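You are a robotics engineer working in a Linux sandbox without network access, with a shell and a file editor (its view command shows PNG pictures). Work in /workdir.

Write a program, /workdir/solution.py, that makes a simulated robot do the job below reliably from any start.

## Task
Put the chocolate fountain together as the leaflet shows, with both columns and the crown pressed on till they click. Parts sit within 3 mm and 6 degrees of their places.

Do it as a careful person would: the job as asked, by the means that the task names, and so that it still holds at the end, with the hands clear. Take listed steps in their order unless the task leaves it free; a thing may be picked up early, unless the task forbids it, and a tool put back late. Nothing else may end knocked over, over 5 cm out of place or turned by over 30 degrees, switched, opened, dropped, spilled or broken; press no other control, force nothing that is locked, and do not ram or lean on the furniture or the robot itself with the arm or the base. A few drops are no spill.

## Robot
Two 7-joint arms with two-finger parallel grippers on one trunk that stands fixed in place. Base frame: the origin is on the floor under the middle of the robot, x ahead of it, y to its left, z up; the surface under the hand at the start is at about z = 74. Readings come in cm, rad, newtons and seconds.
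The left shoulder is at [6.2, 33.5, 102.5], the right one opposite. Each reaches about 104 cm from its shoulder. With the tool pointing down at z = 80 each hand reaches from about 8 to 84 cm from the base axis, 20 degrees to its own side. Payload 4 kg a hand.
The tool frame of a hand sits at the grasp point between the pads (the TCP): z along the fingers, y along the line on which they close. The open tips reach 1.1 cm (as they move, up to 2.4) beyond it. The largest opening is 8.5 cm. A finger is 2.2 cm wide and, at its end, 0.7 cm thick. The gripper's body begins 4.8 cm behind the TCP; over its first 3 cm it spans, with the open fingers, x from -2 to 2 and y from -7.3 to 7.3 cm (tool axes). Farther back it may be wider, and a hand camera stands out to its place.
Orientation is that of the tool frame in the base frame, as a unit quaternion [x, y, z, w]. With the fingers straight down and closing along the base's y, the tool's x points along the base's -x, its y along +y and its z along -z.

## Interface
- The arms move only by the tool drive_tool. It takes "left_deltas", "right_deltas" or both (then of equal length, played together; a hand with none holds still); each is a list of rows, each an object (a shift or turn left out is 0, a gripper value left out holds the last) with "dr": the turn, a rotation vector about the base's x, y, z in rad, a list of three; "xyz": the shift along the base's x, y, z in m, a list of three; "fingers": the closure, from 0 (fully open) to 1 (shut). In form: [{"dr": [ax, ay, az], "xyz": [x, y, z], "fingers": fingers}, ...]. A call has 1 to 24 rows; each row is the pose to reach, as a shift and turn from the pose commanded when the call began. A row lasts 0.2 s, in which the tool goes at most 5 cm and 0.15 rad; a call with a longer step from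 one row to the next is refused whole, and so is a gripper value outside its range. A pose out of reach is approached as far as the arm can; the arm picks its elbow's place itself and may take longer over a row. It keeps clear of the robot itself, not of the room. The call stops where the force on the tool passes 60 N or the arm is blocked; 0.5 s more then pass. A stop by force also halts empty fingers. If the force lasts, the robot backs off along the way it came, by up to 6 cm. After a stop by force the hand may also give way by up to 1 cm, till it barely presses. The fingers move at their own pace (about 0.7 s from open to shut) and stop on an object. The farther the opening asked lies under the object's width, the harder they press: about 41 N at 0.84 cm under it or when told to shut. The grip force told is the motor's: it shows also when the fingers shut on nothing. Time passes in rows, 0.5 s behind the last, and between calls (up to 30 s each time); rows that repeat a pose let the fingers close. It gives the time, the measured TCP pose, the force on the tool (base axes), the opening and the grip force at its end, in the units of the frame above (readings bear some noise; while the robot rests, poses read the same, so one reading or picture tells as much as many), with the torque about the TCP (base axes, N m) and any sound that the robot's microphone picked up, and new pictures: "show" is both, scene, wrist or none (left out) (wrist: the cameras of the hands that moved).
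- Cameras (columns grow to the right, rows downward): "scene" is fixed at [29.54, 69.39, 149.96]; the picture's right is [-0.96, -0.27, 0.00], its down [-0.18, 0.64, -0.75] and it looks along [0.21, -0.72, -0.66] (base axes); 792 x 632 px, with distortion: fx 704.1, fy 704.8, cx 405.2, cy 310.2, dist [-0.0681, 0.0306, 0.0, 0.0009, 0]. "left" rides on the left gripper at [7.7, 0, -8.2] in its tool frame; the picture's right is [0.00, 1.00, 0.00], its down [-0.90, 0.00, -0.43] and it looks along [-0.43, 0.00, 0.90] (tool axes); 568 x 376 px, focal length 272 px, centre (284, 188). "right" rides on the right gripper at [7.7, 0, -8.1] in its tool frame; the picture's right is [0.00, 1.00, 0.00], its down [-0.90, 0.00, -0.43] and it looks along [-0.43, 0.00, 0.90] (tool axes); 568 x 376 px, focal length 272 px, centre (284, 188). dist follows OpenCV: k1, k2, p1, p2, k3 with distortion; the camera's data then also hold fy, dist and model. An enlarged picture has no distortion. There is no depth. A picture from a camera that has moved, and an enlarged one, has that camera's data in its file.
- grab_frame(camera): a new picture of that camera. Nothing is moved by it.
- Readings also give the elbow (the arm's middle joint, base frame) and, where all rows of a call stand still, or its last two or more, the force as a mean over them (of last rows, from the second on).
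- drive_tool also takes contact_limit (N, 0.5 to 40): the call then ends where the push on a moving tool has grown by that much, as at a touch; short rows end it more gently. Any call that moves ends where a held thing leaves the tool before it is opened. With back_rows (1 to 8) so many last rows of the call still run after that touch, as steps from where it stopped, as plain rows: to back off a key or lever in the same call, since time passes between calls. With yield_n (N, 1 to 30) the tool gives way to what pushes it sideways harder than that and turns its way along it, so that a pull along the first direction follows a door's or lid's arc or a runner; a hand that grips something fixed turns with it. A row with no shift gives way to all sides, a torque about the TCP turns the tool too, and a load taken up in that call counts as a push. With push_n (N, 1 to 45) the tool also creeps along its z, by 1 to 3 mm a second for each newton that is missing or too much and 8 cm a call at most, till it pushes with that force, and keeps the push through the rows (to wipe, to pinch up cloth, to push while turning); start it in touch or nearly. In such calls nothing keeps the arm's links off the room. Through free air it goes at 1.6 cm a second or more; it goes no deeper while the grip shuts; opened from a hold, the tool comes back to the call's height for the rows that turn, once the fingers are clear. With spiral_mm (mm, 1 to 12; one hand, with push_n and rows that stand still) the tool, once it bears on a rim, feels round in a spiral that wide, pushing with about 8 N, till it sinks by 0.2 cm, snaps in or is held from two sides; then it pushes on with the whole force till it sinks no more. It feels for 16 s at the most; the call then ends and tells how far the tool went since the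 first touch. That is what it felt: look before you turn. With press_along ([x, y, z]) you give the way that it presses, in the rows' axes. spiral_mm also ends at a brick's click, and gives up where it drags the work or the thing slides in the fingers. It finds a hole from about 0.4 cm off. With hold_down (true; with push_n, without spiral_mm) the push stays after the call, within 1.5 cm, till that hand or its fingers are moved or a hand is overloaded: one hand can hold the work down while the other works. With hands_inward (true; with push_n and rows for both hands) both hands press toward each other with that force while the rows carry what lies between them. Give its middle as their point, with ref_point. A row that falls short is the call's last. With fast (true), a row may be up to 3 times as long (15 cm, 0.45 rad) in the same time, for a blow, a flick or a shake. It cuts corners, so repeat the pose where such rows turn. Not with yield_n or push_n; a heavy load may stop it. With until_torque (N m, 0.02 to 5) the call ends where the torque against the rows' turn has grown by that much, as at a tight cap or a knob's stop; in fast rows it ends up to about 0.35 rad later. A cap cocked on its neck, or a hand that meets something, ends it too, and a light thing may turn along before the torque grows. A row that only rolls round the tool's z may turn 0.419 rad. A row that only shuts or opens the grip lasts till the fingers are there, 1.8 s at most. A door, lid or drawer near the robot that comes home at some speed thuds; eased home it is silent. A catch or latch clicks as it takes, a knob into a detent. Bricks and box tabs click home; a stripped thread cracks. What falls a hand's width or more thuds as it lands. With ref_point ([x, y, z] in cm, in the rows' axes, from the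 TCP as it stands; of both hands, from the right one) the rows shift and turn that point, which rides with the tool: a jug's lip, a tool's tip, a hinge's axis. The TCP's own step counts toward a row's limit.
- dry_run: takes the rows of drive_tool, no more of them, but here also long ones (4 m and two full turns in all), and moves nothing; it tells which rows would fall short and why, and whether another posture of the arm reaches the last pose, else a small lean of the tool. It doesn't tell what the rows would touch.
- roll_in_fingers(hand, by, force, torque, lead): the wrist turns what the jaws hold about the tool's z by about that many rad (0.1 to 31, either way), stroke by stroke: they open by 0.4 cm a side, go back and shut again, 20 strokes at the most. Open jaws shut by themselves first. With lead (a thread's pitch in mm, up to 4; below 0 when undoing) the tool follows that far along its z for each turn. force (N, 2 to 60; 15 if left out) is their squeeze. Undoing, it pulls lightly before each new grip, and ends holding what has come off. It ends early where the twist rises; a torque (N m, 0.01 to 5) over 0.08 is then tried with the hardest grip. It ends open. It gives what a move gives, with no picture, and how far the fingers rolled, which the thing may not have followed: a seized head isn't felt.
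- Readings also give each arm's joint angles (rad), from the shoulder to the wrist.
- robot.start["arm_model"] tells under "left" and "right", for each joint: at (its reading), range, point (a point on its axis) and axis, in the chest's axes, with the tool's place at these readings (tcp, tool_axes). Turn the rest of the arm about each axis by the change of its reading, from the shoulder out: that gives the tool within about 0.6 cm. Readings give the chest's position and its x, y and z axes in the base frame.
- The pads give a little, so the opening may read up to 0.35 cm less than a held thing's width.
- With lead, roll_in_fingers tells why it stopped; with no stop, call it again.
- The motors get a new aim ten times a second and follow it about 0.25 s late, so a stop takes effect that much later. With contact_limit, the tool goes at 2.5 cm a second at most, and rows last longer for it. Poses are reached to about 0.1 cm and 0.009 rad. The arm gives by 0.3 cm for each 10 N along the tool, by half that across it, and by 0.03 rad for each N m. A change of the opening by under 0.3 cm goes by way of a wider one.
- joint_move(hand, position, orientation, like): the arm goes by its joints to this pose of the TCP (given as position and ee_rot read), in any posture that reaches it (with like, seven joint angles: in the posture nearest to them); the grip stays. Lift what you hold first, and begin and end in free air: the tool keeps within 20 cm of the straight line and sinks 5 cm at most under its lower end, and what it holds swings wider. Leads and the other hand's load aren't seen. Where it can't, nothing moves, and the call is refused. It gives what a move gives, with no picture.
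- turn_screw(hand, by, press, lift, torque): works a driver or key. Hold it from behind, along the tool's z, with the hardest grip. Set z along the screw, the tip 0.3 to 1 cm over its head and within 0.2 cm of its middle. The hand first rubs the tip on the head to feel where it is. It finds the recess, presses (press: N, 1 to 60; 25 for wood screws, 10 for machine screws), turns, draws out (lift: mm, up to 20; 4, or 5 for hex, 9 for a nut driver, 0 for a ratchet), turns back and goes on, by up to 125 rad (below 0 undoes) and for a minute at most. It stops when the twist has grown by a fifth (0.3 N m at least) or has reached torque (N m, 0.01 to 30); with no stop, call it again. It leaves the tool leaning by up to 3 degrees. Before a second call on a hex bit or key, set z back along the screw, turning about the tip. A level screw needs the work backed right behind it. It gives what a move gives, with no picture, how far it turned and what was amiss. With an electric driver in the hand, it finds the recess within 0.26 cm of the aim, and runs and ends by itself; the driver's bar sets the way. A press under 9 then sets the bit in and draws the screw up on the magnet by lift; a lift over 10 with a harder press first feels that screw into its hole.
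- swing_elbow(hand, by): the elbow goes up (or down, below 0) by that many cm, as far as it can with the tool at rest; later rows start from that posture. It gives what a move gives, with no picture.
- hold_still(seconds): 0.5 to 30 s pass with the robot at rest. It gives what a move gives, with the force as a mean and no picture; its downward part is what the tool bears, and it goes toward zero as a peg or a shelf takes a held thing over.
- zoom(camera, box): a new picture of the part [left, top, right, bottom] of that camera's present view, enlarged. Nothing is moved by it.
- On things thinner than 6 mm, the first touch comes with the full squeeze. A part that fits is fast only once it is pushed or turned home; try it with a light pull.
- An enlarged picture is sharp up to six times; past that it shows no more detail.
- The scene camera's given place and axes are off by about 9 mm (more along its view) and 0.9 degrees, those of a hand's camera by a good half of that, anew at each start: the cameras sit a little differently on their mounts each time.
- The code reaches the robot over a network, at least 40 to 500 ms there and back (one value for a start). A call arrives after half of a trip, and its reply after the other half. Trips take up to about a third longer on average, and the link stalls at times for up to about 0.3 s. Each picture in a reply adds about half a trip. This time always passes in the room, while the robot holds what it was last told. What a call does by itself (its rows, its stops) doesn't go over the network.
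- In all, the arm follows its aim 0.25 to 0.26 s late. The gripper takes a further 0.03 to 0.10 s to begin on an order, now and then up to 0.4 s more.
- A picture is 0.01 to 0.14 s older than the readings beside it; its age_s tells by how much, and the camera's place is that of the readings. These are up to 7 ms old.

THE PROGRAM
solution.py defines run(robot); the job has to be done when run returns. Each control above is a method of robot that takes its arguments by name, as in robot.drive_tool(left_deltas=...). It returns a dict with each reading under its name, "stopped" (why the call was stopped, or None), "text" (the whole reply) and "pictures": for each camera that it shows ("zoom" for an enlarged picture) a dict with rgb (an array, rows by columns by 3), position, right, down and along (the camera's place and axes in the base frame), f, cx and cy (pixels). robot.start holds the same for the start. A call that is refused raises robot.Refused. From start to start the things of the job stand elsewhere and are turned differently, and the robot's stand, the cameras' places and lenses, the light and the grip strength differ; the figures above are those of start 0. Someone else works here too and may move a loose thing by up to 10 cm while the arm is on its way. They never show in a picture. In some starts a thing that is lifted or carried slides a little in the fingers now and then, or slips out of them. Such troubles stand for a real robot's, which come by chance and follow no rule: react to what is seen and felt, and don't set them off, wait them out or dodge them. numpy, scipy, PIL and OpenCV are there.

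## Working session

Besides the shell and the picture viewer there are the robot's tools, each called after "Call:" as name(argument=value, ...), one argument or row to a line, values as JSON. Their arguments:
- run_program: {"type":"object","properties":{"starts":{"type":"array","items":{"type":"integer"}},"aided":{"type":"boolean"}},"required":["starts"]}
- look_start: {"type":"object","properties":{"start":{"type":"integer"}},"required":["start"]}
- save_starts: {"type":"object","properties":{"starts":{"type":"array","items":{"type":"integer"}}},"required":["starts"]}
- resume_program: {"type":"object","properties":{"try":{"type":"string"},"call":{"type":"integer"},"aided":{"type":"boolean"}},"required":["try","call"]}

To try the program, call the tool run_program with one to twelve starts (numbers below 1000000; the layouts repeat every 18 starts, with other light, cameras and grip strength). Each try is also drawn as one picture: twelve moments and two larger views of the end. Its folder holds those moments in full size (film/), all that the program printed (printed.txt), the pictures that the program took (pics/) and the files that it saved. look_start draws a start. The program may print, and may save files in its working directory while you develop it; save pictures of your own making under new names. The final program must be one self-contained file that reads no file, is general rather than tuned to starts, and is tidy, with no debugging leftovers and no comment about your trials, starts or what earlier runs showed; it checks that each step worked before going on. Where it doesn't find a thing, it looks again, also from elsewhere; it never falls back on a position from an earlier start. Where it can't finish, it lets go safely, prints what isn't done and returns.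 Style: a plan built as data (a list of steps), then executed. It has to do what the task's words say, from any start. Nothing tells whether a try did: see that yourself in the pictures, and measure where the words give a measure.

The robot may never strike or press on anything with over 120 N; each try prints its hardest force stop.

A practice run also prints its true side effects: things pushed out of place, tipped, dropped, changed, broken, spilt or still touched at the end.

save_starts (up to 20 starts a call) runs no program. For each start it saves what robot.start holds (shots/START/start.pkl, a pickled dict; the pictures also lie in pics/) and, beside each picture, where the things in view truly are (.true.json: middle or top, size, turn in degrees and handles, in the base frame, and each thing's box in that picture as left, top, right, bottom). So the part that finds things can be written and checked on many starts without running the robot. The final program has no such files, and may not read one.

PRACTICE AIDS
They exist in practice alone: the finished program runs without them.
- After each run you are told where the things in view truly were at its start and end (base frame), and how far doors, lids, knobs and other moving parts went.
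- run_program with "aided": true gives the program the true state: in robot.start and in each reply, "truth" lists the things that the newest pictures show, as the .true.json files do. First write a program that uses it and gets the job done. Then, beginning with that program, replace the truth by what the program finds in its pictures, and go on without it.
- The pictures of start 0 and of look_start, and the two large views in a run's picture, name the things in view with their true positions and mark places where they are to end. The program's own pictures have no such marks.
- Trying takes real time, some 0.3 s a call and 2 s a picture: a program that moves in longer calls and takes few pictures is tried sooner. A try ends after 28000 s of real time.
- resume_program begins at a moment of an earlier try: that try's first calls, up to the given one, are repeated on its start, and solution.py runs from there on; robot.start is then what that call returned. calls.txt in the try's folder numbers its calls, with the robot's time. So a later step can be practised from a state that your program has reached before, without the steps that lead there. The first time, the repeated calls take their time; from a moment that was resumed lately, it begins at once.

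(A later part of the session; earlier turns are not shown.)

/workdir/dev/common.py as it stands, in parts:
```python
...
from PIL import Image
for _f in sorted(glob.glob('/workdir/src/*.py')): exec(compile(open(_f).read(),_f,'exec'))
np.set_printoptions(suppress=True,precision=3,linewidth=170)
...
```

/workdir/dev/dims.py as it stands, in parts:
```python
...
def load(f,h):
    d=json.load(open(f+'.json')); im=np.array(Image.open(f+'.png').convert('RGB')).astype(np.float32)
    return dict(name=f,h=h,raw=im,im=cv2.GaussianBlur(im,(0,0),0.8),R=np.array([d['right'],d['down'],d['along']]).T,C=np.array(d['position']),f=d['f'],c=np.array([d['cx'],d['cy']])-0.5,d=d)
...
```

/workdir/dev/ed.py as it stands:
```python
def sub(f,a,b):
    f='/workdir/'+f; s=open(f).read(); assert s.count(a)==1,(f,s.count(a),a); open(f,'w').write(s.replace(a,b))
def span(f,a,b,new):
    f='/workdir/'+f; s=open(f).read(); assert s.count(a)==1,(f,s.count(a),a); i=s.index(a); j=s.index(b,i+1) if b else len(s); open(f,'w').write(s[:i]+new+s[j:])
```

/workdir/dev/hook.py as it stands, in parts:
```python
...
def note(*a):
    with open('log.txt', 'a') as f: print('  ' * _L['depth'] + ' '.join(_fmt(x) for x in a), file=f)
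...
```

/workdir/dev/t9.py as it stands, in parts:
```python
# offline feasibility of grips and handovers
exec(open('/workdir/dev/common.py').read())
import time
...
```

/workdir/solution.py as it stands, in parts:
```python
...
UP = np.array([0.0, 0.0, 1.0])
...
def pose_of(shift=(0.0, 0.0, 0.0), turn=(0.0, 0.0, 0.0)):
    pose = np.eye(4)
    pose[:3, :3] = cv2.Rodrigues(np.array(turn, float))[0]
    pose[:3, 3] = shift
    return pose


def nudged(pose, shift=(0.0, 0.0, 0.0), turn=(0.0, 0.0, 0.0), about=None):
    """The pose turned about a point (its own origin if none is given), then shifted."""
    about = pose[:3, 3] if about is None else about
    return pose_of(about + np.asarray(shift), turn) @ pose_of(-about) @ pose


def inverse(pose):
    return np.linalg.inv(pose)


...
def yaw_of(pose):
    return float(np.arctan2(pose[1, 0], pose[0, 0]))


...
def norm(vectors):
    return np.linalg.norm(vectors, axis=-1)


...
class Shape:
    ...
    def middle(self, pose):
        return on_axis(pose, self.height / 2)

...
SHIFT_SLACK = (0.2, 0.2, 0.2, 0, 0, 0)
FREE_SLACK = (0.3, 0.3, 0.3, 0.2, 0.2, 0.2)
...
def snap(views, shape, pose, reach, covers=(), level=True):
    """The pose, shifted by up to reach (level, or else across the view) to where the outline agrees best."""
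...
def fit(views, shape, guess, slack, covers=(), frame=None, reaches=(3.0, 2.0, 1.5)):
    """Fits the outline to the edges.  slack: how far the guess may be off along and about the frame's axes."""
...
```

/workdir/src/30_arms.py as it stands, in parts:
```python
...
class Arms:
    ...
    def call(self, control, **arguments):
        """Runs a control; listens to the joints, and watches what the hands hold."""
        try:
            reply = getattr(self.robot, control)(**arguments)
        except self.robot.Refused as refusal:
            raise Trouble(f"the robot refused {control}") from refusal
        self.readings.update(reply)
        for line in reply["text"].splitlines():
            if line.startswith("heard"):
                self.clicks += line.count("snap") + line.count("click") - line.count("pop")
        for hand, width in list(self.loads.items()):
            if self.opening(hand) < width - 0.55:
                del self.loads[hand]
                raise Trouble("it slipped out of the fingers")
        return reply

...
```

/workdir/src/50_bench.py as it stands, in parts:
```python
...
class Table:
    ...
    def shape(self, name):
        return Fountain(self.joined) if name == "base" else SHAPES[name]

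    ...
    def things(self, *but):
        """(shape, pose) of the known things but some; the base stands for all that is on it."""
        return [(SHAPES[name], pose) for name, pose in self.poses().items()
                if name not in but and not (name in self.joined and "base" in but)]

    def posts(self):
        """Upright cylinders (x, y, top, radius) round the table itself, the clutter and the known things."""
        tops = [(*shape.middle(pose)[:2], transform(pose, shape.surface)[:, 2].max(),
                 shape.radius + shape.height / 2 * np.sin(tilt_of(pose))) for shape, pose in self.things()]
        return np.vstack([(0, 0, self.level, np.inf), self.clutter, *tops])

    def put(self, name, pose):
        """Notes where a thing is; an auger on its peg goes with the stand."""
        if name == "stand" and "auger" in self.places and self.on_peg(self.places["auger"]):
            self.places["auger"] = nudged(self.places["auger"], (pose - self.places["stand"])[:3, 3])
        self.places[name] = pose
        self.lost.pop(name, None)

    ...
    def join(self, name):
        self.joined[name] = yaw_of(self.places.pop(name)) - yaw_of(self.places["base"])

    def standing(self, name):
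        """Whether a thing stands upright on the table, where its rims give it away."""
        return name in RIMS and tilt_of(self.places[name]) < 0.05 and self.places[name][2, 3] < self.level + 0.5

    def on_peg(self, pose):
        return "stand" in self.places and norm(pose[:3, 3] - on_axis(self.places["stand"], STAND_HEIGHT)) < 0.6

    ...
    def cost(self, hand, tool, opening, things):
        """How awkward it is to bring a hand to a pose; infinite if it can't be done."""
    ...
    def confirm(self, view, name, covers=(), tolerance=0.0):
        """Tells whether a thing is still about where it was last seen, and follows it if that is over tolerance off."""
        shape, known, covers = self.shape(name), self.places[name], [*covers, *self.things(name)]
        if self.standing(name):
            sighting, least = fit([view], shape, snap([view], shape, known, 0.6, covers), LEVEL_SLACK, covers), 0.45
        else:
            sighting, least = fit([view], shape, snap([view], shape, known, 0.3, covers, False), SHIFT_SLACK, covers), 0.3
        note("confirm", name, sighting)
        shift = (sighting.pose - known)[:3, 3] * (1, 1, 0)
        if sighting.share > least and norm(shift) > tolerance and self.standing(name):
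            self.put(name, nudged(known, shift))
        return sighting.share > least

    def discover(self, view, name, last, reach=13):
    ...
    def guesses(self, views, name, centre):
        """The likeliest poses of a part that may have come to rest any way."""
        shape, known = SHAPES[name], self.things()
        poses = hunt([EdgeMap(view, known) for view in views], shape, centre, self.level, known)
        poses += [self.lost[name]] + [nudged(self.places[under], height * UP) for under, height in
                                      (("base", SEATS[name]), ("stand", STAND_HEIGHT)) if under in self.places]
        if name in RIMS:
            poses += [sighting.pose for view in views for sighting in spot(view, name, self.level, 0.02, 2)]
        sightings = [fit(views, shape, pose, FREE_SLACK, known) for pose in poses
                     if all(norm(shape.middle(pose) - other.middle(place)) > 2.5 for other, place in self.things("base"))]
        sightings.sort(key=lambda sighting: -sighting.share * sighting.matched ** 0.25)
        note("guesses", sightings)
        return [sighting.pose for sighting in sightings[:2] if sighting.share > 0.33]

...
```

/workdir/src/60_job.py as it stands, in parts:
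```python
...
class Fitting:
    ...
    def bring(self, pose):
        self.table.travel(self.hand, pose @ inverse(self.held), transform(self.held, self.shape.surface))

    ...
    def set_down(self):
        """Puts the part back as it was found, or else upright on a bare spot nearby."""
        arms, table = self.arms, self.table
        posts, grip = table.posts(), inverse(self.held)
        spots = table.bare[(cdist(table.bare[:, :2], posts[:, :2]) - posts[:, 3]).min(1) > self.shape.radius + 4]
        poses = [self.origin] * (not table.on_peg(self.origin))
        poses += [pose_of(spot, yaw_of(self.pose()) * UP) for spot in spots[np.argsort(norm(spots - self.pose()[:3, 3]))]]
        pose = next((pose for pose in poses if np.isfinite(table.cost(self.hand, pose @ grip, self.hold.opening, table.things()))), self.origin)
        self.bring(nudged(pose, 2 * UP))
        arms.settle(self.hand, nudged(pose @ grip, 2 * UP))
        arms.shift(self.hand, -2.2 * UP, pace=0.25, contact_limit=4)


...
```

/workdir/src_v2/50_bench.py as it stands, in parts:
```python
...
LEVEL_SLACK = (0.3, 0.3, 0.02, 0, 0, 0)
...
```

```bash
cd /workdir && cp -r src src_v4 && cat > dev/make.py <<'E'
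import sys,glob,re
mode=sys.argv[1]
parts=[open(f).read().strip('\n') for f in sorted(glob.glob('/workdir/src/*.py'))]
s='\n\n\n'.join(parts)+'\n'
s=re.sub(r'\n{4,}','\n\n\n',s)
if mode=='final':
    s=''.join(l for l in s.splitlines(True) if not l.lstrip().startswith('note('))
else:
    s+=''.join(open(f).read() for f in ['/workdir/dev/hook.py']+sys.argv[2:])
open('/workdir/solution.py','w').write(s)
if mode=='final':
    for i,l in enumerate(s.splitlines(),1):
        if len(l)>120: print('long',i,len(l),l.strip())
    print(len(s.splitlines()),'lines')
E
cat > build.sh <<'E'
#!/bin/sh
cd /workdir && python3 dev/make.py "$@" && python3 -c "import solution"
E
python3 - <<'E'
import sys; sys.path.insert(0,'/workdir/dev')
from ed import *
sub('src/50_bench.py','''        """Tells whether a thing is still about where it was last seen, and follows it if that is over tolerance off."""''','''        """Tells whether a thing may still be where it was last seen, and follows it if that is over tolerance off."""''')
sub('src/50_bench.py','''        if self.standing(name):
            sighting, least = fit([view], shape, snap([view], shape, known, 0.6, covers), LEVEL_SLACK, covers), 0.45
        else:
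            sighting, least = fit([view], shape, snap([view], shape, known, 0.3, covers, False), SHIFT_SLACK, covers), 0.3
''','''        standing = self.standing(name)
        reach, slack, least = (0.6, LEVEL_SLACK, 0.45) if standing else (0.3, SHIFT_SLACK, 0.3)
        sighting = fit([view], shape, snap([view], shape, known, reach, covers, standing), slack, covers)
''')
sub('src/50_bench.py','''        if sighting.share > least and norm(shift) > tolerance and self.standing(name):
            self.put(name, nudged(known, shift))
        return sighting.share > least
''','''        if standing and sighting.share > least and norm(shift) > tolerance:
            self.put(name, nudged(known, shift))
        return sighting.share > least or sighting.in_view < 20
''')
E
./build.sh final; python3 -m pyflakes solution.py 2>&1 | head; ls shots | head -30; ls shots/0 shots/0/pics
```

```text
long 601 121 self.distances = [cv2.distanceTransform(np.uint8(unexplained * (view.directions @ normal) < 0.4), cv2.DIST_L2, 3)
long 1292 122 if all(norm(shape.middle(pose) - other.middle(place)) > 2.5 for other, place in self.things("base"))]
long 1613 122 poses += [pose_of(spot, yaw_of(self.pose()) * UP) for spot in spots[np.argsort(norm(spots - self.pose()[:3, 3]))]]
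long 1614 144 pose = next((pose for pose in poses if np.isfinite(table.cost(self.hand, pose @ grip, self.hold.opening, table.things()))), self.origin)
1699 lines
python3.13: No module named pyflakes
0
1
10
11
12
13
14
15
16
17
2
3
4
5
6
7
8
9
shots/0:
pics
start.pkl

shots/0/pics:
000_left.json
000_left.png
000_left.true.json
000_right.json
000_right.png
000_right.true.json
000_scene.json
000_scene.png
000_scene.true.json
```

```bash
cd /workdir && python3 - <<'E'
import sys; sys.path.insert(0,'/workdir/dev')
from ed import *
sub('src/27_hunt.py','''        self.distances = [cv2.distanceTransform(np.uint8(unexplained * (view.directions @ normal) < 0.4), cv2.DIST_L2, 3)
                          for normal in normals]
''','''        blanks = [np.uint8(unexplained * (view.directions @ normal) < 0.4) for normal in normals]
        self.distances = [cv2.distanceTransform(blank, cv2.DIST_L2, 3) for blank in blanks]
''')
sub('src/50_bench.py','''        sightings = [fit(views, shape, pose, FREE_SLACK, known) for pose in poses
                     if all(norm(shape.middle(pose) - other.middle(place)) > 2.5 for other, place in self.things("base"))]
''','''        taken = [other.middle(place) for other, place in self.things("base")]
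        sightings = [fit(views, shape, pose, FREE_SLACK, known) for pose in poses
                     if all(norm(shape.middle(pose) - middle) > 2.5 for middle in taken)]
''')
span('src/60_job.py','''        poses = [self.origin] * (not table.on_peg(self.origin))''','''        self.bring(nudged(pose, 2 * UP))''','''        spots = spots[np.argsort(norm(spots - self.pose()[:3, 3]))]
        poses = [] if table.on_peg(self.origin) else [self.origin]
        poses += [pose_of(spot, yaw_of(self.pose()) * UP) for spot in spots]
        pose = next((pose for pose in poses
                     if np.isfinite(table.cost(self.hand, pose @ grip, self.hold.opening, things))), self.origin)
''')
sub('src/60_job.py','''        posts, grip = table.posts(), inverse(self.held)
''','''        posts, things, grip = table.posts(), table.things(), inverse(self.held)
''')
E
./build.sh final; grep -n "note\|truth" solution.py; python3 - <<'E'
import json
for s in (0,5,11):
    d=json.load(open(f'/workdir/shots/{s}/pics/000_scene.true.json'))
    print(s, json.dumps(d)[:1800]); print()
E
```

```text
1702 lines
0 {"time_s": 0.0, "things": [{"name": "fountain base", "centre": [65.1, -10.8, 79.1], "size": [14.4, 15.0, 10.3], "yaw": -45.0, "tilt": 0, "foot_top_z": [74.0, 84.3], "box": [282, 248, 372, 333]}, {"name": "fountain basin", "centre": [65.7, 11.1, 76.0], "size": [17.5, 17.5, 4.0], "yaw": -88.0, "tilt": 0, "foot_top_z": [74.0, 78.0], "box": [200, 338, 331, 441]}, {"name": "fountain auger", "centre": [48.7, 4.1, 82.7], "size": [2.3, 2.3, 14.6], "yaw": -102.0, "tilt": 0, "foot_top_z": [75.4, 90.0], "box": [390, 306, 408, 390]}, {"name": "large fountain tier", "centre": [69.5, -32.5, 75.6], "size": [12.4, 12.4, 3.2], "yaw": 89.0, "tilt": 0, "foot_top_z": [74.0, 77.2], "box": [315, 208, 381,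 248]}, {"name": "middle fountain tier", "centre": [54.4, -36.0, 76.0], "size": [9.8, 9.8, 4.0], "yaw": -100.0, "tilt": 0, "foot_top_z": [74.0, 78.0], "box": [405, 206, 458, 246]}, {"name": "small fountain tier", "centre": [47.7, -18.4, 75.2], "size": [7.4, 7.4, 2.5], "yaw": -130.0, "tilt": 0, "foot_top_z": [74.0, 76.5], "box": [421, 276, 466, 310]}, {"name": "lower fountain column", "centre": [45.9, 20.4, 78.7], "size": [4.3, 4.3, 9.5], "yaw": -171.0, "tilt": 0, "foot_top_z": [74.0, 83.5], "box": [365, 431, 400, 501]}, {"name": "upper fountain column", "centre": [52.4, 31.8, 77.9], "size": [4.3, 4.3, 7.9], "yaw": -158.0, "tilt": 0, "foot_top_z": [74.0, 81.9], "box": [278, 506, 320, 573]}, {"name": "fountain crown", "centre": [74.5, -45.0, 75.3], "size": [5.6, 5.6, 2.6], "yaw": 79.0, "tilt": 0, "foot_top_z": [74.0, 76.6], "box": [341, 171, 360, 196]}, {"name": "peg stand", "centre": [48.7, 4.1, 75.4], "size": [7.0, 7.0, 2.8], "yaw": -102.0, "tilt": 0, "foot_top_z": [74.0, 76.8], "box": [375, 369, 424, 411]}, {"name": "fountain leaflet", "centre": [88.6, -8.0, 87.3], "size": [42.0, 19.3, 26.5

5 {"time_s": 0.0, "things": [{"name": "fountain base", "centre": [65.7, -1.2, 79.1], "size": [14.4, 15.0, 10.3], "yaw": 107.0, "tilt": 0, "foot_top_z": [74.0, 84.3], "box": [381, 293, 461, 378]}, {"name": "fountain basin", "centre": [81.5, 28.1, 76.0], "size": [17.5, 17.5, 4.0], "yaw": -93.0, "tilt": 0, "foot_top_z": [74.0, 78.0], "box": [420, 164, 506, 234]}, {"name": "fountain auger", "centre": [65.1, 26.5, 82.7], "size": [2.3, 2.3, 14.6], "yaw": -80.0, "tilt": 0, "foot_top_z": [75.4, 90.0], "box": [380, 171, 393, 226]}, {"name": "large fountain tier", "centre": [84.9, -14.4, 75.6], "size": [12.4, 12.4, 3.2], "yaw": -95.0, "tilt": 0, "foot_top_z": [74.0, 77.2], "box": [511, 353, 582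, 419]}, {"name": "middle fountain tier", "centre": [67.3, -19.1, 76.0], "size": [9.8, 9.8, 4.0], "yaw": -87.0, "tilt": 0, "foot_top_z": [74.0, 78.0], "box": [429, 405, 487, 462]}, {"name": "small fountain tier", "centre": [84.5, 3.8, 75.2], "size": [7.4, 7.4, 2.5], "yaw": -129.0, "tilt": 0, "foot_top_z": [74.0, 76.5], "box": [492, 284, 531, 317]}, {"name": "lower fountain column", "centre": [59.5, 35.3, 78.7], "size": [4.3, 4.3, 9.5], "yaw": 94.0, "tilt": 0, "foot_top_z": [74.0, 83.5], "box": [340, 163, 361, 208]}, {"name": "upper fountain column", "centre": [74.5, 47.5, 77.9], "size": [4.3, 4.3, 7.9], "yaw": 55.0, "tilt": 0, "foot_top_z": [74.0, 81.9], "box": [398, 118, 417, 157]}, {"name": "fountain crown", "centre": [70.6, -34.0, 75.3], "size": [5.6, 5.6, 2.6], "yaw": 62.0, "tilt": 0, "foot_top_z": [74.0, 76.6], "box": [488, 495, 525, 532]}, {"name": "peg stand", "centre": [65.1, 26.5, 75.4], "size": [7.0, 7.0, 2.8], "yaw": -80.0, "tilt": 0, "foot_top_z": [74.0, 76.8], "box": [370, 212, 404, 241]}]}

11 {"time_s": 0.0, "things": [{"name": "fountain base", "centre": [65.6, 14.4, 79.1], "size": [14.4, 15.0, 10.3], "yaw": 95.0, "tilt": 0, "foot_top_z": [74.0, 84.3], "box": [358, 245, 434, 321]}, {"name": "fountain basin", "centre": [68.9, 48.3, 76.0], "size": [17.5, 17.5, 4.0], "yaw": 22.0, "tilt": 0, "foot_top_z": [74.0, 78.0], "box": [214, 355, 321, 448]}, {"name": "fountain auger", "centre": [63.8, 29.3, 82.7], "size": [2.3, 2.3, 14.6], "yaw": -105.0, "tilt": 0, "foot_top_z": [75.4, 90.0], "box": [348, 288, 364, 348]}, {"name": "large fountain tier", "centre": [61.6, -10.1, 75.6], "size": [12.4, 12.4, 3.2], "yaw": -93.0, "tilt": 0, "foot_top_z": [74.0, 77.2], "box": [448, 207, 507, 248]}, {"name": "middle fountain tier", "centre": [51.6, -24.6, 76.0], "size": [9.8, 9.8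, 4.0], "yaw": -10.0, "tilt": 0, "foot_top_z": [74.0, 78.0], "box": [528, 184, 574, 221]}, {"name": "small fountain tier", "centre": [48.9, -6.0, 75.2], "size": [7.4, 7.4, 2.5], "yaw": 14.0, "tilt": 0, "foot_top_z": [74.0, 76.5], "box": [503, 246, 541, 276]}, {"name": "lower fountain column", "centre": [46.7, 14.2, 78.7], "size": [4.3, 4.3, 9.5], "yaw": 148.0, "tilt": 0, "foot_top_z": [74.0, 83.5], "box": [472, 293, 497, 341]}, {"name": "upper fountain column", "centre": [43.5, 33.1, 77.9], "size": [4.3, 4.3, 7.9], "yaw": -22.0, "tilt": 0, "foot_top_z": [74.0, 81.9], "box": [432, 380, 458, 426]}, {"name": "fountain crown", "centre": [67.1, -29.1, 75.3], "size": [5.6, 5.6, 2.6], "yaw": -112.0, "tilt": 0, "foot_top_z": [74.0, 76.6]}, {"name": "peg stand", "centre": [63.8, 29.3, 75.4], "size": [7.0, 7.0, 2.8], "yaw": -105.0, "tilt": 0, "foot_top_z": [74.0, 76.8], "box": [339, 331, 378, 365]}]}
```

Call:
run_program(
  starts=[100,101,102,103,104,105],
)

```text
start 100: the program ran to its end; ended at 1000 s after 557 calls; force stops 0; side effects: none; picture: runs/036_start100/film.png
truly, at the start (base frame, cm): fountain base middle [58.2, -1.7, 79.1], turned -177.0 degrees; fountain basin middle [60.7, 18.0, 76.0], turned -98.0 degrees; fountain auger middle [44.6, 3.6, 82.7], turned -95.0 degrees; large fountain tier middle [63.7, -21.5, 75.6], turned -93.0 degrees; middle fountain tier middle [45.0, -37.1, 76.0], turned -104.0 degrees; small fountain tier middle [45.9, -21.6, 75.2], turned -56.0 degrees; lower fountain column middle [41.4, 27.9, 78.7], turned 47.0 degrees; upper fountain column middle [53.3, 34.9, 77.9], turned 146.0 degrees; fountain crown middle [60.2, -40.0, 75.3], turned 78.0 degrees; peg stand middle [44.6, 3.6, 75.4], turned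 -95.0 degrees
truly, at the end (base frame, cm): fountain base middle [58.2, -1.7, 79.1], turned -177.0 degrees; fountain basin middle [58.3, -1.9, 83.0], turned -123.0 degrees; fountain auger middle [58.2, -1.9, 90.2], turned -88.0 degrees; large fountain tier middle [58.3, -2.0, 86.8], turned -131.0 degrees; middle fountain tier middle [58.3, -1.9, 92.0], turned -159.0 degrees; small fountain tier middle [58.2, -2.0, 94.4], turned 20.0 degrees; lower fountain column middle [58.3, -1.9, 86.2], turned -25.0 degrees; upper fountain column middle [58.3, -1.9, 93.3], turned 170.0 degrees; fountain crown middle [58.3, -1.9, 97.3], turned 64.0 degrees; toadstool biscuit middle [53.7, 54.5, 77.9], turned -90.0 degrees; short fir biscuit middle [58.7, 54.5, 78.7], turned -90.0 degrees; pointed fir biscuit middle [63.7, 54.5, 79.5], turned -90.0 degrees; wafer roll middle [48.7, 54.5, 76.3], turned -90.0 degrees; short biscuit rack middle [56.2, 54.5, 75.0], turned -90.0 degrees; toadstool lock pin middle [54.8, -77.1, 77.0], turned -90.0 degrees; gingerbread roof panel middle [47.7, 69.8, 75.1], turned -90.0 degrees
auger: it doesn't sit square on the spindle
The fountain is together.

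start 101: the program ran to its end; ended at 800 s after 448 calls; force stops 0; side effects: none; picture: runs/036_start101/film.png
truly, at the start (base frame, cm): fountain base middle [65.6, 14.4, 79.1], turned 95.0 degrees; fountain basin middle [68.9, 48.3, 76.0], turned 22.0 degrees; fountain auger middle [63.8, 29.2, 82.7], turned -105.0 degrees; large fountain tier middle [61.6, -10.1, 75.6], turned -93.0 degrees; middle fountain tier middle [51.6, -24.6, 76.0], turned -10.0 degrees; small fountain tier middle [48.9, -6.1, 75.2], turned 14.0 degrees; lower fountain column middle [46.7, 14.1, 78.7], turned 147.0 degrees; upper fountain column middle [43.6, 33.0, 77.9], turned -22.0 degrees; fountain crown middle [67.0, -29.2, 75.3], turned -112.0 degrees; peg stand middle [63.8, 29.2, 75.4], turned -105.0 degrees
truly, at the end (base frame, cm): fountain base middle [65.6, 14.4, 79.1], turned 95.0 degrees; fountain basin middle [65.4, 14.4, 83.0], turned 50.0 degrees; fountain auger middle [65.4, 14.3, 90.2], turned -84.0 degrees; large fountain tier middle [65.4, 14.3, 86.8], turned -78.0 degrees; middle fountain tier middle [65.4, 14.4, 92.0], turned 75.0 degrees; small fountain tier middle [65.4, 14.4, 94.4], turned 1.0 degrees; lower fountain column middle [65.4, 14.4, 86.2], turned 123.0 degrees; upper fountain column middle [65.4, 14.4, 93.3], turned -105.0 degrees; fountain crown middle [65.4, 14.4, 97.3], turned -41.0 degrees; toadstool lock pin middle [59.8, -62.1, 77.0], turned -90.0 degrees; toadstool biscuit middle [58.7, 69.5, 77.9], turned -90.0 degrees; short fir biscuit middle [63.7, 69.5, 78.7], turned -90.0 degrees; wafer roll middle [53.7, 69.5, 76.3], turned -90.0 degrees; pin block middle [59.8, -62.1, 75.7], turned -90.0 degrees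; pointed fir biscuit middle [68.7, 69.5, 79.5], turned -90.0 degrees; short biscuit rack middle [61.2, 69.5, 75.0], turned -90.0 degrees
The fountain is together.

start 102: the program ran to its end; ended at 1071 s after 543 calls; force stops 0; side effects: none; picture: runs/036_start102/film.png
truly, at the start (base frame, cm): fountain base middle [66.8, -3.4, 79.1], turned -88.0 degrees; fountain basin middle [73.2, 25.7, 76.0], turned -55.0 degrees; fountain auger middle [53.3, 15.1, 82.7], turned -99.0 degrees; large fountain tier middle [73.7, -22.0, 75.6], turned -90.0 degrees; middle fountain tier middle [52.7, -31.8, 76.0], turned -170.0 degrees; small fountain tier middle [59.0, -18.6, 75.2], turned 144.0 degrees; lower fountain column middle [52.4, 32.2, 78.7], turned 17.0 degrees; upper fountain column middle [53.6, 0.7, 77.9], turned -101.0 degrees; fountain crown middle [62.0, -42.7, 75.3], turned 164.0 degrees; peg stand middle [53.3, 15.1, 75.4], turned -99.0 degrees
truly, at the end (base frame, cm): fountain base middle [66.8, -3.4, 79.1], turned -88.0 degrees; fountain basin middle [67.1, -3.5, 83.0], turned -85.0 degrees; fountain auger middle [67.0, -3.4, 90.2], turned -89.0 degrees; large fountain tier middle [67.1, -3.4, 86.8], turned -110.0 degrees; middle fountain tier middle [67.0, -3.4, 92.0], turned -91.0 degrees; small fountain tier middle [67.0, -3.4, 94.4], turned 93.0 degrees; lower fountain column middle [67.1, -3.5, 86.2], turned -47.0 degrees; upper fountain column middle [67.1, -3.5, 93.3], turned -85.0 degrees; fountain crown middle [67.1, -3.5, 97.3], turned 151.0 degrees; toadstool biscuit middle [63.7, 54.5, 77.9], turned -90.0 degrees; wafer roll middle [58.7, 54.5, 76.3], turned -90.0 degrees; short fir biscuit middle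 [68.7, 54.5, 78.7], turned -90.0 degrees; toadstool lock pin middle [64.8, -77.1, 77.0], turned -90.0 degrees; pointed fir biscuit middle [73.7, 54.5, 79.5], turned -90.0 degrees; short biscuit rack middle [66.2, 54.5, 75.0], turned -90.0 degrees
The fountain is together.

start 103: the program ran to its end; ended at 875 s after 411 calls; force stops 0; side effects: none; picture: runs/036_start103/film.png
truly, at the start (base frame, cm): fountain base middle [40.6, -2.3, 79.1], turned 89.0 degrees; fountain basin middle [52.0, 17.3, 76.0], turned 1.0 degrees; fountain auger middle [33.1, 15.3, 82.7], turned -75.0 degrees; large fountain tier middle [55.0, -19.5, 75.6], turned -86.0 degrees; middle fountain tier middle [34.5, -35.1, 76.0], turned 100.0 degrees; small fountain tier middle [39.2, -20.4, 75.2], turned 28.0 degrees; lower fountain column middle [33.7, 26.3, 78.7], turned 164.0 degrees; upper fountain column middle [44.2, 32.2, 77.9], turned -46.0 degrees; fountain crown middle [71.3, -33.0, 75.3], turned 114.0 degrees; peg stand middle [33.1, 15.3, 75.4], turned -75.0 degrees; fountain leaflet middle [73.6, -3.0, 87.3], turned -90.0 degrees
truly, at the end (base frame, cm): fountain base middle [40.6, -2.3, 79.1], turned 89.0 degrees; fountain basin middle [40.3, -2.4, 83.0], turned -50.0 degrees; fountain auger middle [40.4, -2.3, 90.2], turned -89.0 degrees; large fountain tier middle [40.3, -2.4, 86.8], turned -153.0 degrees; middle fountain tier middle [40.3, -2.3, 92.0], turned 26.0 degrees; small fountain tier middle [40.3, -2.4, 94.4], turned 12.0 degrees; lower fountain column middle [40.3, -2.4, 86.2], turned 72.0 degrees; upper fountain column middle [40.3, -2.4, 93.3], turned -142.0 degrees; fountain crown middle [40.3, -2.4, 97.3],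 turned 107.0 degrees; pointed fir biscuit middle [53.7, 54.5, 79.5], turned -90.0 degrees; short fir biscuit middle [48.7, 54.5, 78.7], turned -90.0 degrees; toadstool biscuit middle [43.7, 54.5, 77.9], turned -90.0 degrees; short biscuit rack middle [46.2, 54.5, 75.0], turned -90.0 degrees; wafer roll middle [38.7, 54.5, 76.3], turned -90.0 degrees; toadstool lock pin middle [44.8, -77.1, 77.0], turned -90.0 degrees; gingerbread roof panel middle [53.7, 69.8, 75.1], turned -90.0 degrees
The fountain is together.

start 104: the program ran to its end; ended at 1279 s after 623 calls; force stops 0; side effects: none; picture: runs/036_start104/film.png
truly, at the start (base frame, cm): fountain base middle [61.4, 1.2, 79.1], turned -141.0 degrees; fountain basin middle [58.9, 27.9, 76.0], turned -18.0 degrees; fountain auger middle [44.4, 9.9, 82.7], turned -73.0 degrees; large fountain tier middle [61.3, -26.5, 75.6], turned 134.0 degrees; middle fountain tier middle [44.8, -35.4, 76.0], turned -79.0 degrees; small fountain tier middle [44.2, -6.5, 75.2], turned 112.0 degrees; lower fountain column middle [41.4, 41.2, 78.7], turned 56.0 degrees; upper fountain column middle [42.2, 30.7, 77.9], turned -60.0 degrees; fountain crown middle [59.1, -42.6, 75.3], turned -159.0 degrees; peg stand middle [44.4, 9.9, 75.4], turned -73.0 degrees; toadstool biscuit middle [53.7, 54.5, 77.9], turned -90.0 degrees; short fir biscuit middle [58.7, 54.5, 78.7], turned -90.0 degrees; wafer roll middle [48.7, 54.5, 76.3], turned -90.0 degrees; pointed fir biscuit middle [63.7, 54.5, 79.5], turned -90.0 degrees
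truly, at the end (base frame, cm): fountain base middle [61.4, 1.2, 79.1], turned -141.0 degrees; fountain basin middle [61.6, 1.0, 83.0], turned -67.0 degrees; fountain auger middle [61.6, 1.0, 90.2], turned -53.0 degrees; large fountain tier middle [61.7, 1.0, 86.8], turned -173.0 degrees; middle fountain tier middle [61.7, 1.0, 92.0], turned -16.0 degrees; small fountain tier middle [61.6, 1.0, 94.4], turned 87.0 degrees; lower fountain column middle [61.6, 1.0, 86.2], turned 106.0 degrees; upper fountain column middle [61.6, 1.0, 93.3], turned -143.0 degrees; fountain crown middle [61.6, 1.0, 97.3], turned -174.0 degrees; toadstool biscuit middle [53.7, 54.5, 77.9], turned -90.0 degrees; short fir biscuit middle [58.7, 54.5, 78.7], turned -90.0 degrees; pointed fir biscuit middle [63.7, 54.5, 79.5], turned -90.0 degrees; wafer roll middle [48.7, 54.5, 76.3], turned -90.0 degrees; toadstool lock pin middle [54.8, -77.1, 77.0], turned -90.0 degrees; short biscuit rack middle [56.2, 54.5, 75.0], turned -90.0 degrees; gingerbread roof panel middle [47.7, 69.8, 75.1], turned -90.0 degrees
upper column: the upper column isn't where it was
middle tier: it slipped out of the fingers
middle tier: it slipped out of the fingers
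The fountain is together.

start 105: the program ran to its end; ended at 953 s after 563 calls; force stops 0; side effects: none; picture: runs/036_start105/film.png
truly, at the start (base frame, cm): fountain base middle [56.8, 3.8, 79.1], turned -62.0 degrees; fountain basin middle [56.1, 31.4, 76.0], turned -169.0 degrees; fountain auger middle [38.5, 12.1, 82.7], turned -107.0 degrees; large fountain tier middle [52.8, -17.1, 75.6], turned 155.0 degrees; middle fountain tier middle [46.0, -40.9, 76.0], turned 85.0 degrees; small fountain tier middle [35.7, -16.1, 75.2], turned -71.0 degrees; lower fountain column middle [40.1, -2.6, 78.7], turned -113.0 degrees; upper fountain column middle [38.8, 39.4, 77.9], turned -32.0 degrees; fountain crown middle [71.2, -36.7, 75.3], turned 167.0 degrees; peg stand middle [38.5, 12.1, 75.4], turned -107.0 degrees; fountain leaflet middle [78.6, -3.0, 87.3], turned -90.0 degrees
truly, at the end (base frame, cm): fountain base middle [56.8, 3.8, 79.1], turned -62.0 degrees; fountain basin middle [57.1, 3.9, 83.0], turned 132.0 degrees; fountain auger middle [57.0, 3.9, 90.2], turned -66.0 degrees; large fountain tier middle [57.1, 3.9, 86.8], turned -155.0 degrees; middle fountain tier middle [57.1, 3.9, 92.0], turned 46.0 degrees; small fountain tier middle [57.1, 3.9, 94.4], turned -70.0 degrees; lower fountain column middle [57.1, 3.9, 86.2], turned -121.0 degrees; upper fountain column middle [57.1, 3.9, 93.3], turned 26.0 degrees; fountain crown middle [57.1, 3.9, 97.3], turned 164.0 degrees; short fir biscuit middle [53.7, 54.5, 78.7], turned -90.0 degrees; toadstool biscuit middle [48.7, 54.5, 77.9], turned -90.0 degrees; pointed fir biscuit middle [58.7, 54.5, 79.5], turned -90.0 degrees; wafer roll middle [43.7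, 54.5, 76.3], turned -90.0 degrees; short biscuit rack middle [51.2, 54.5, 75.0], turned -90.0 degrees; toadstool lock pin middle [49.8, -77.1, 77.0], turned -90.0 degrees; pin block middle [49.8, -77.1, 75.7], turned -90.0 degrees
The fountain is together.
```

View /workdir/runs/036_start100/film.png

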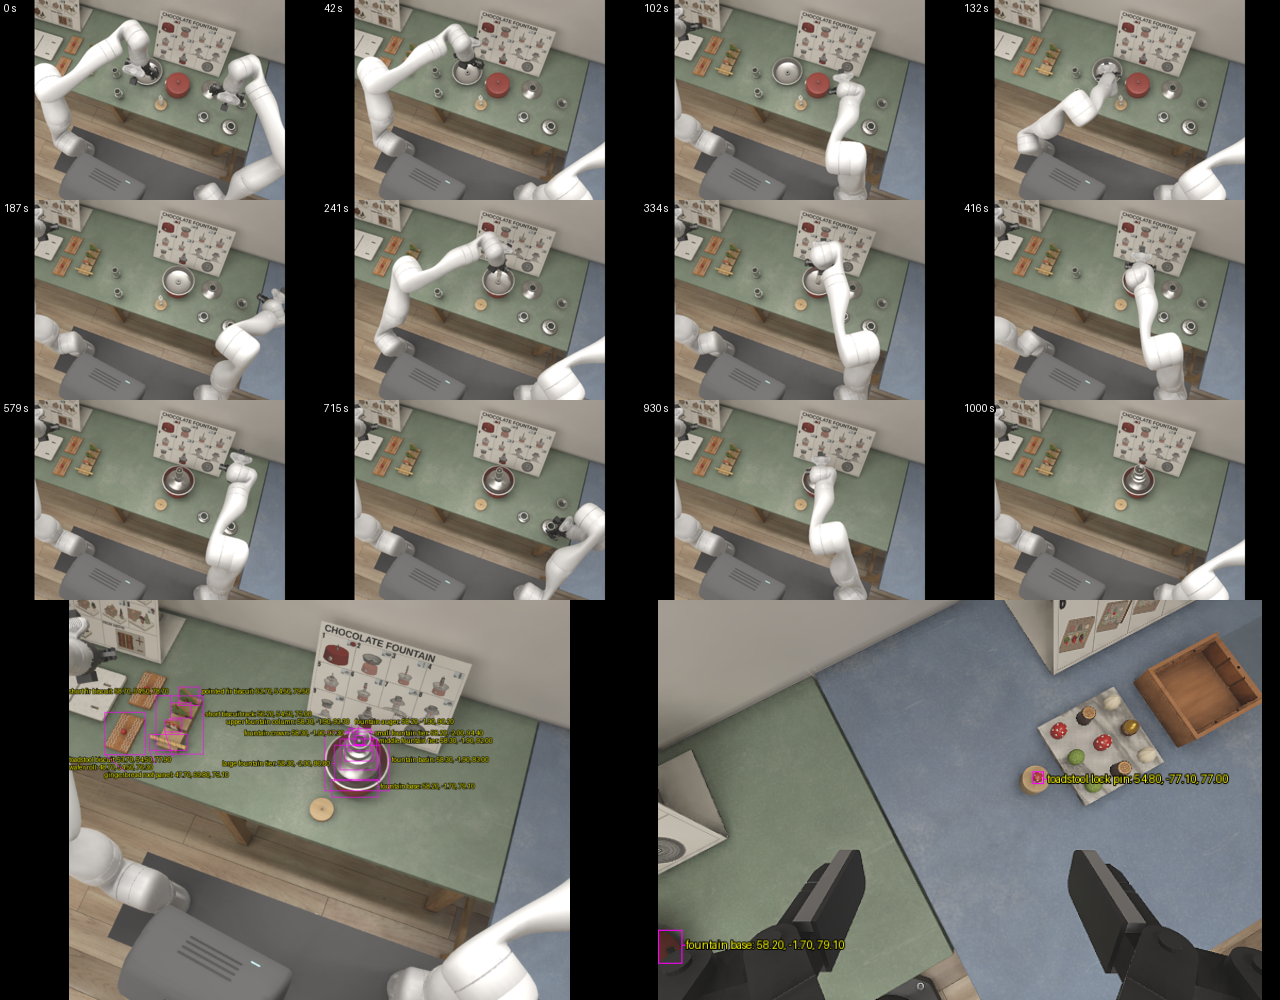

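```bash
cd /workdir && ls runs/036_start100 runs/036_start100/film; ls runs/036_start100/pics | wc -l; sed -n '1,3p;150,156p' runs/036_start100/calls.txt | cut -c1-260; grep -c "heard\|snap" runs/036_start10*/calls.txt; df -h /workdir | tail -1
```

```text
runs/036_start100:
calls.txt
film
film.png
pics
printed.txt
solution.py

runs/036_start100/film:
00_0s.png
01_42s.png
02_102s.png
03_132s.png
04_187s.png
05_241s.png
06_334s.png
07_416s.png
08_579s.png
09_715s.png
10_930s.png
11_1000s.png
264
1 0.8 s drive_tool
2 8.9 s joint_move
3 9.1 s grab_frame
150 308.3 s drive_tool
151 308.4 s grab_frame
152 309.9 s drive_tool
153 310.0 s grab_frame
154 310.2 s zoom
155 312.9 s drive_tool
156 313.0 s grab_frame
runs/036_start100/calls.txt:0
runs/036_start101/calls.txt:0
runs/036_start102/calls.txt:0
runs/036_start103/calls.txt:0
runs/036_start104/calls.txt:0
runs/036_start105/calls.txt:0
/dev/vda        252G  5.9G   76G   8% /
```

```bash
cd /workdir && python3 - <<'E'
import sys; sys.path.insert(0,'/workdir/dev')
from ed import *
sub('src/30_arms.py','''        for line in reply["text"].splitlines():
            if line.startswith("heard"):
                self.clicks += line.count("snap") + line.count("click") - line.count("pop")
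''','''        sounds = " ".join(line for line in reply["text"].splitlines() if line.startswith("heard"))
        self.clicks += sounds.count("snap") + sounds.count("click") - sounds.count("pop")
        if "pop" in sounds:
            print("A joint has popped open and has to be pressed again.")
''')
E
./build.sh final; ls runs | head -5; ls runs/001*/pics | head -30; ls v *.png 2>/dev/null | head -30; grep -h "heard" runs/03[1-5]*/log.txt | sed -E 's/.*(heard[^|]*).*/\1/' | sort | uniq -c
```

```text
1703 lines
002_start0
003_start0
004_start0
005_start1
006_start0
v:
a.png
b.png
leaf.png
sc0.png
sc1.png
sc2.png
     30 heard: pop
      1 heard: pop, snap
    124 heard: snap
      2 heard: snap 
     26 heard: snap, pop
      5 heard: thud
      2 heard: thud, thud
      1 heard: thud, thud, thud
      1 heard: thud, thud, thud, thudls: cannot access 'runs/001*/pics': No such file or directory
```

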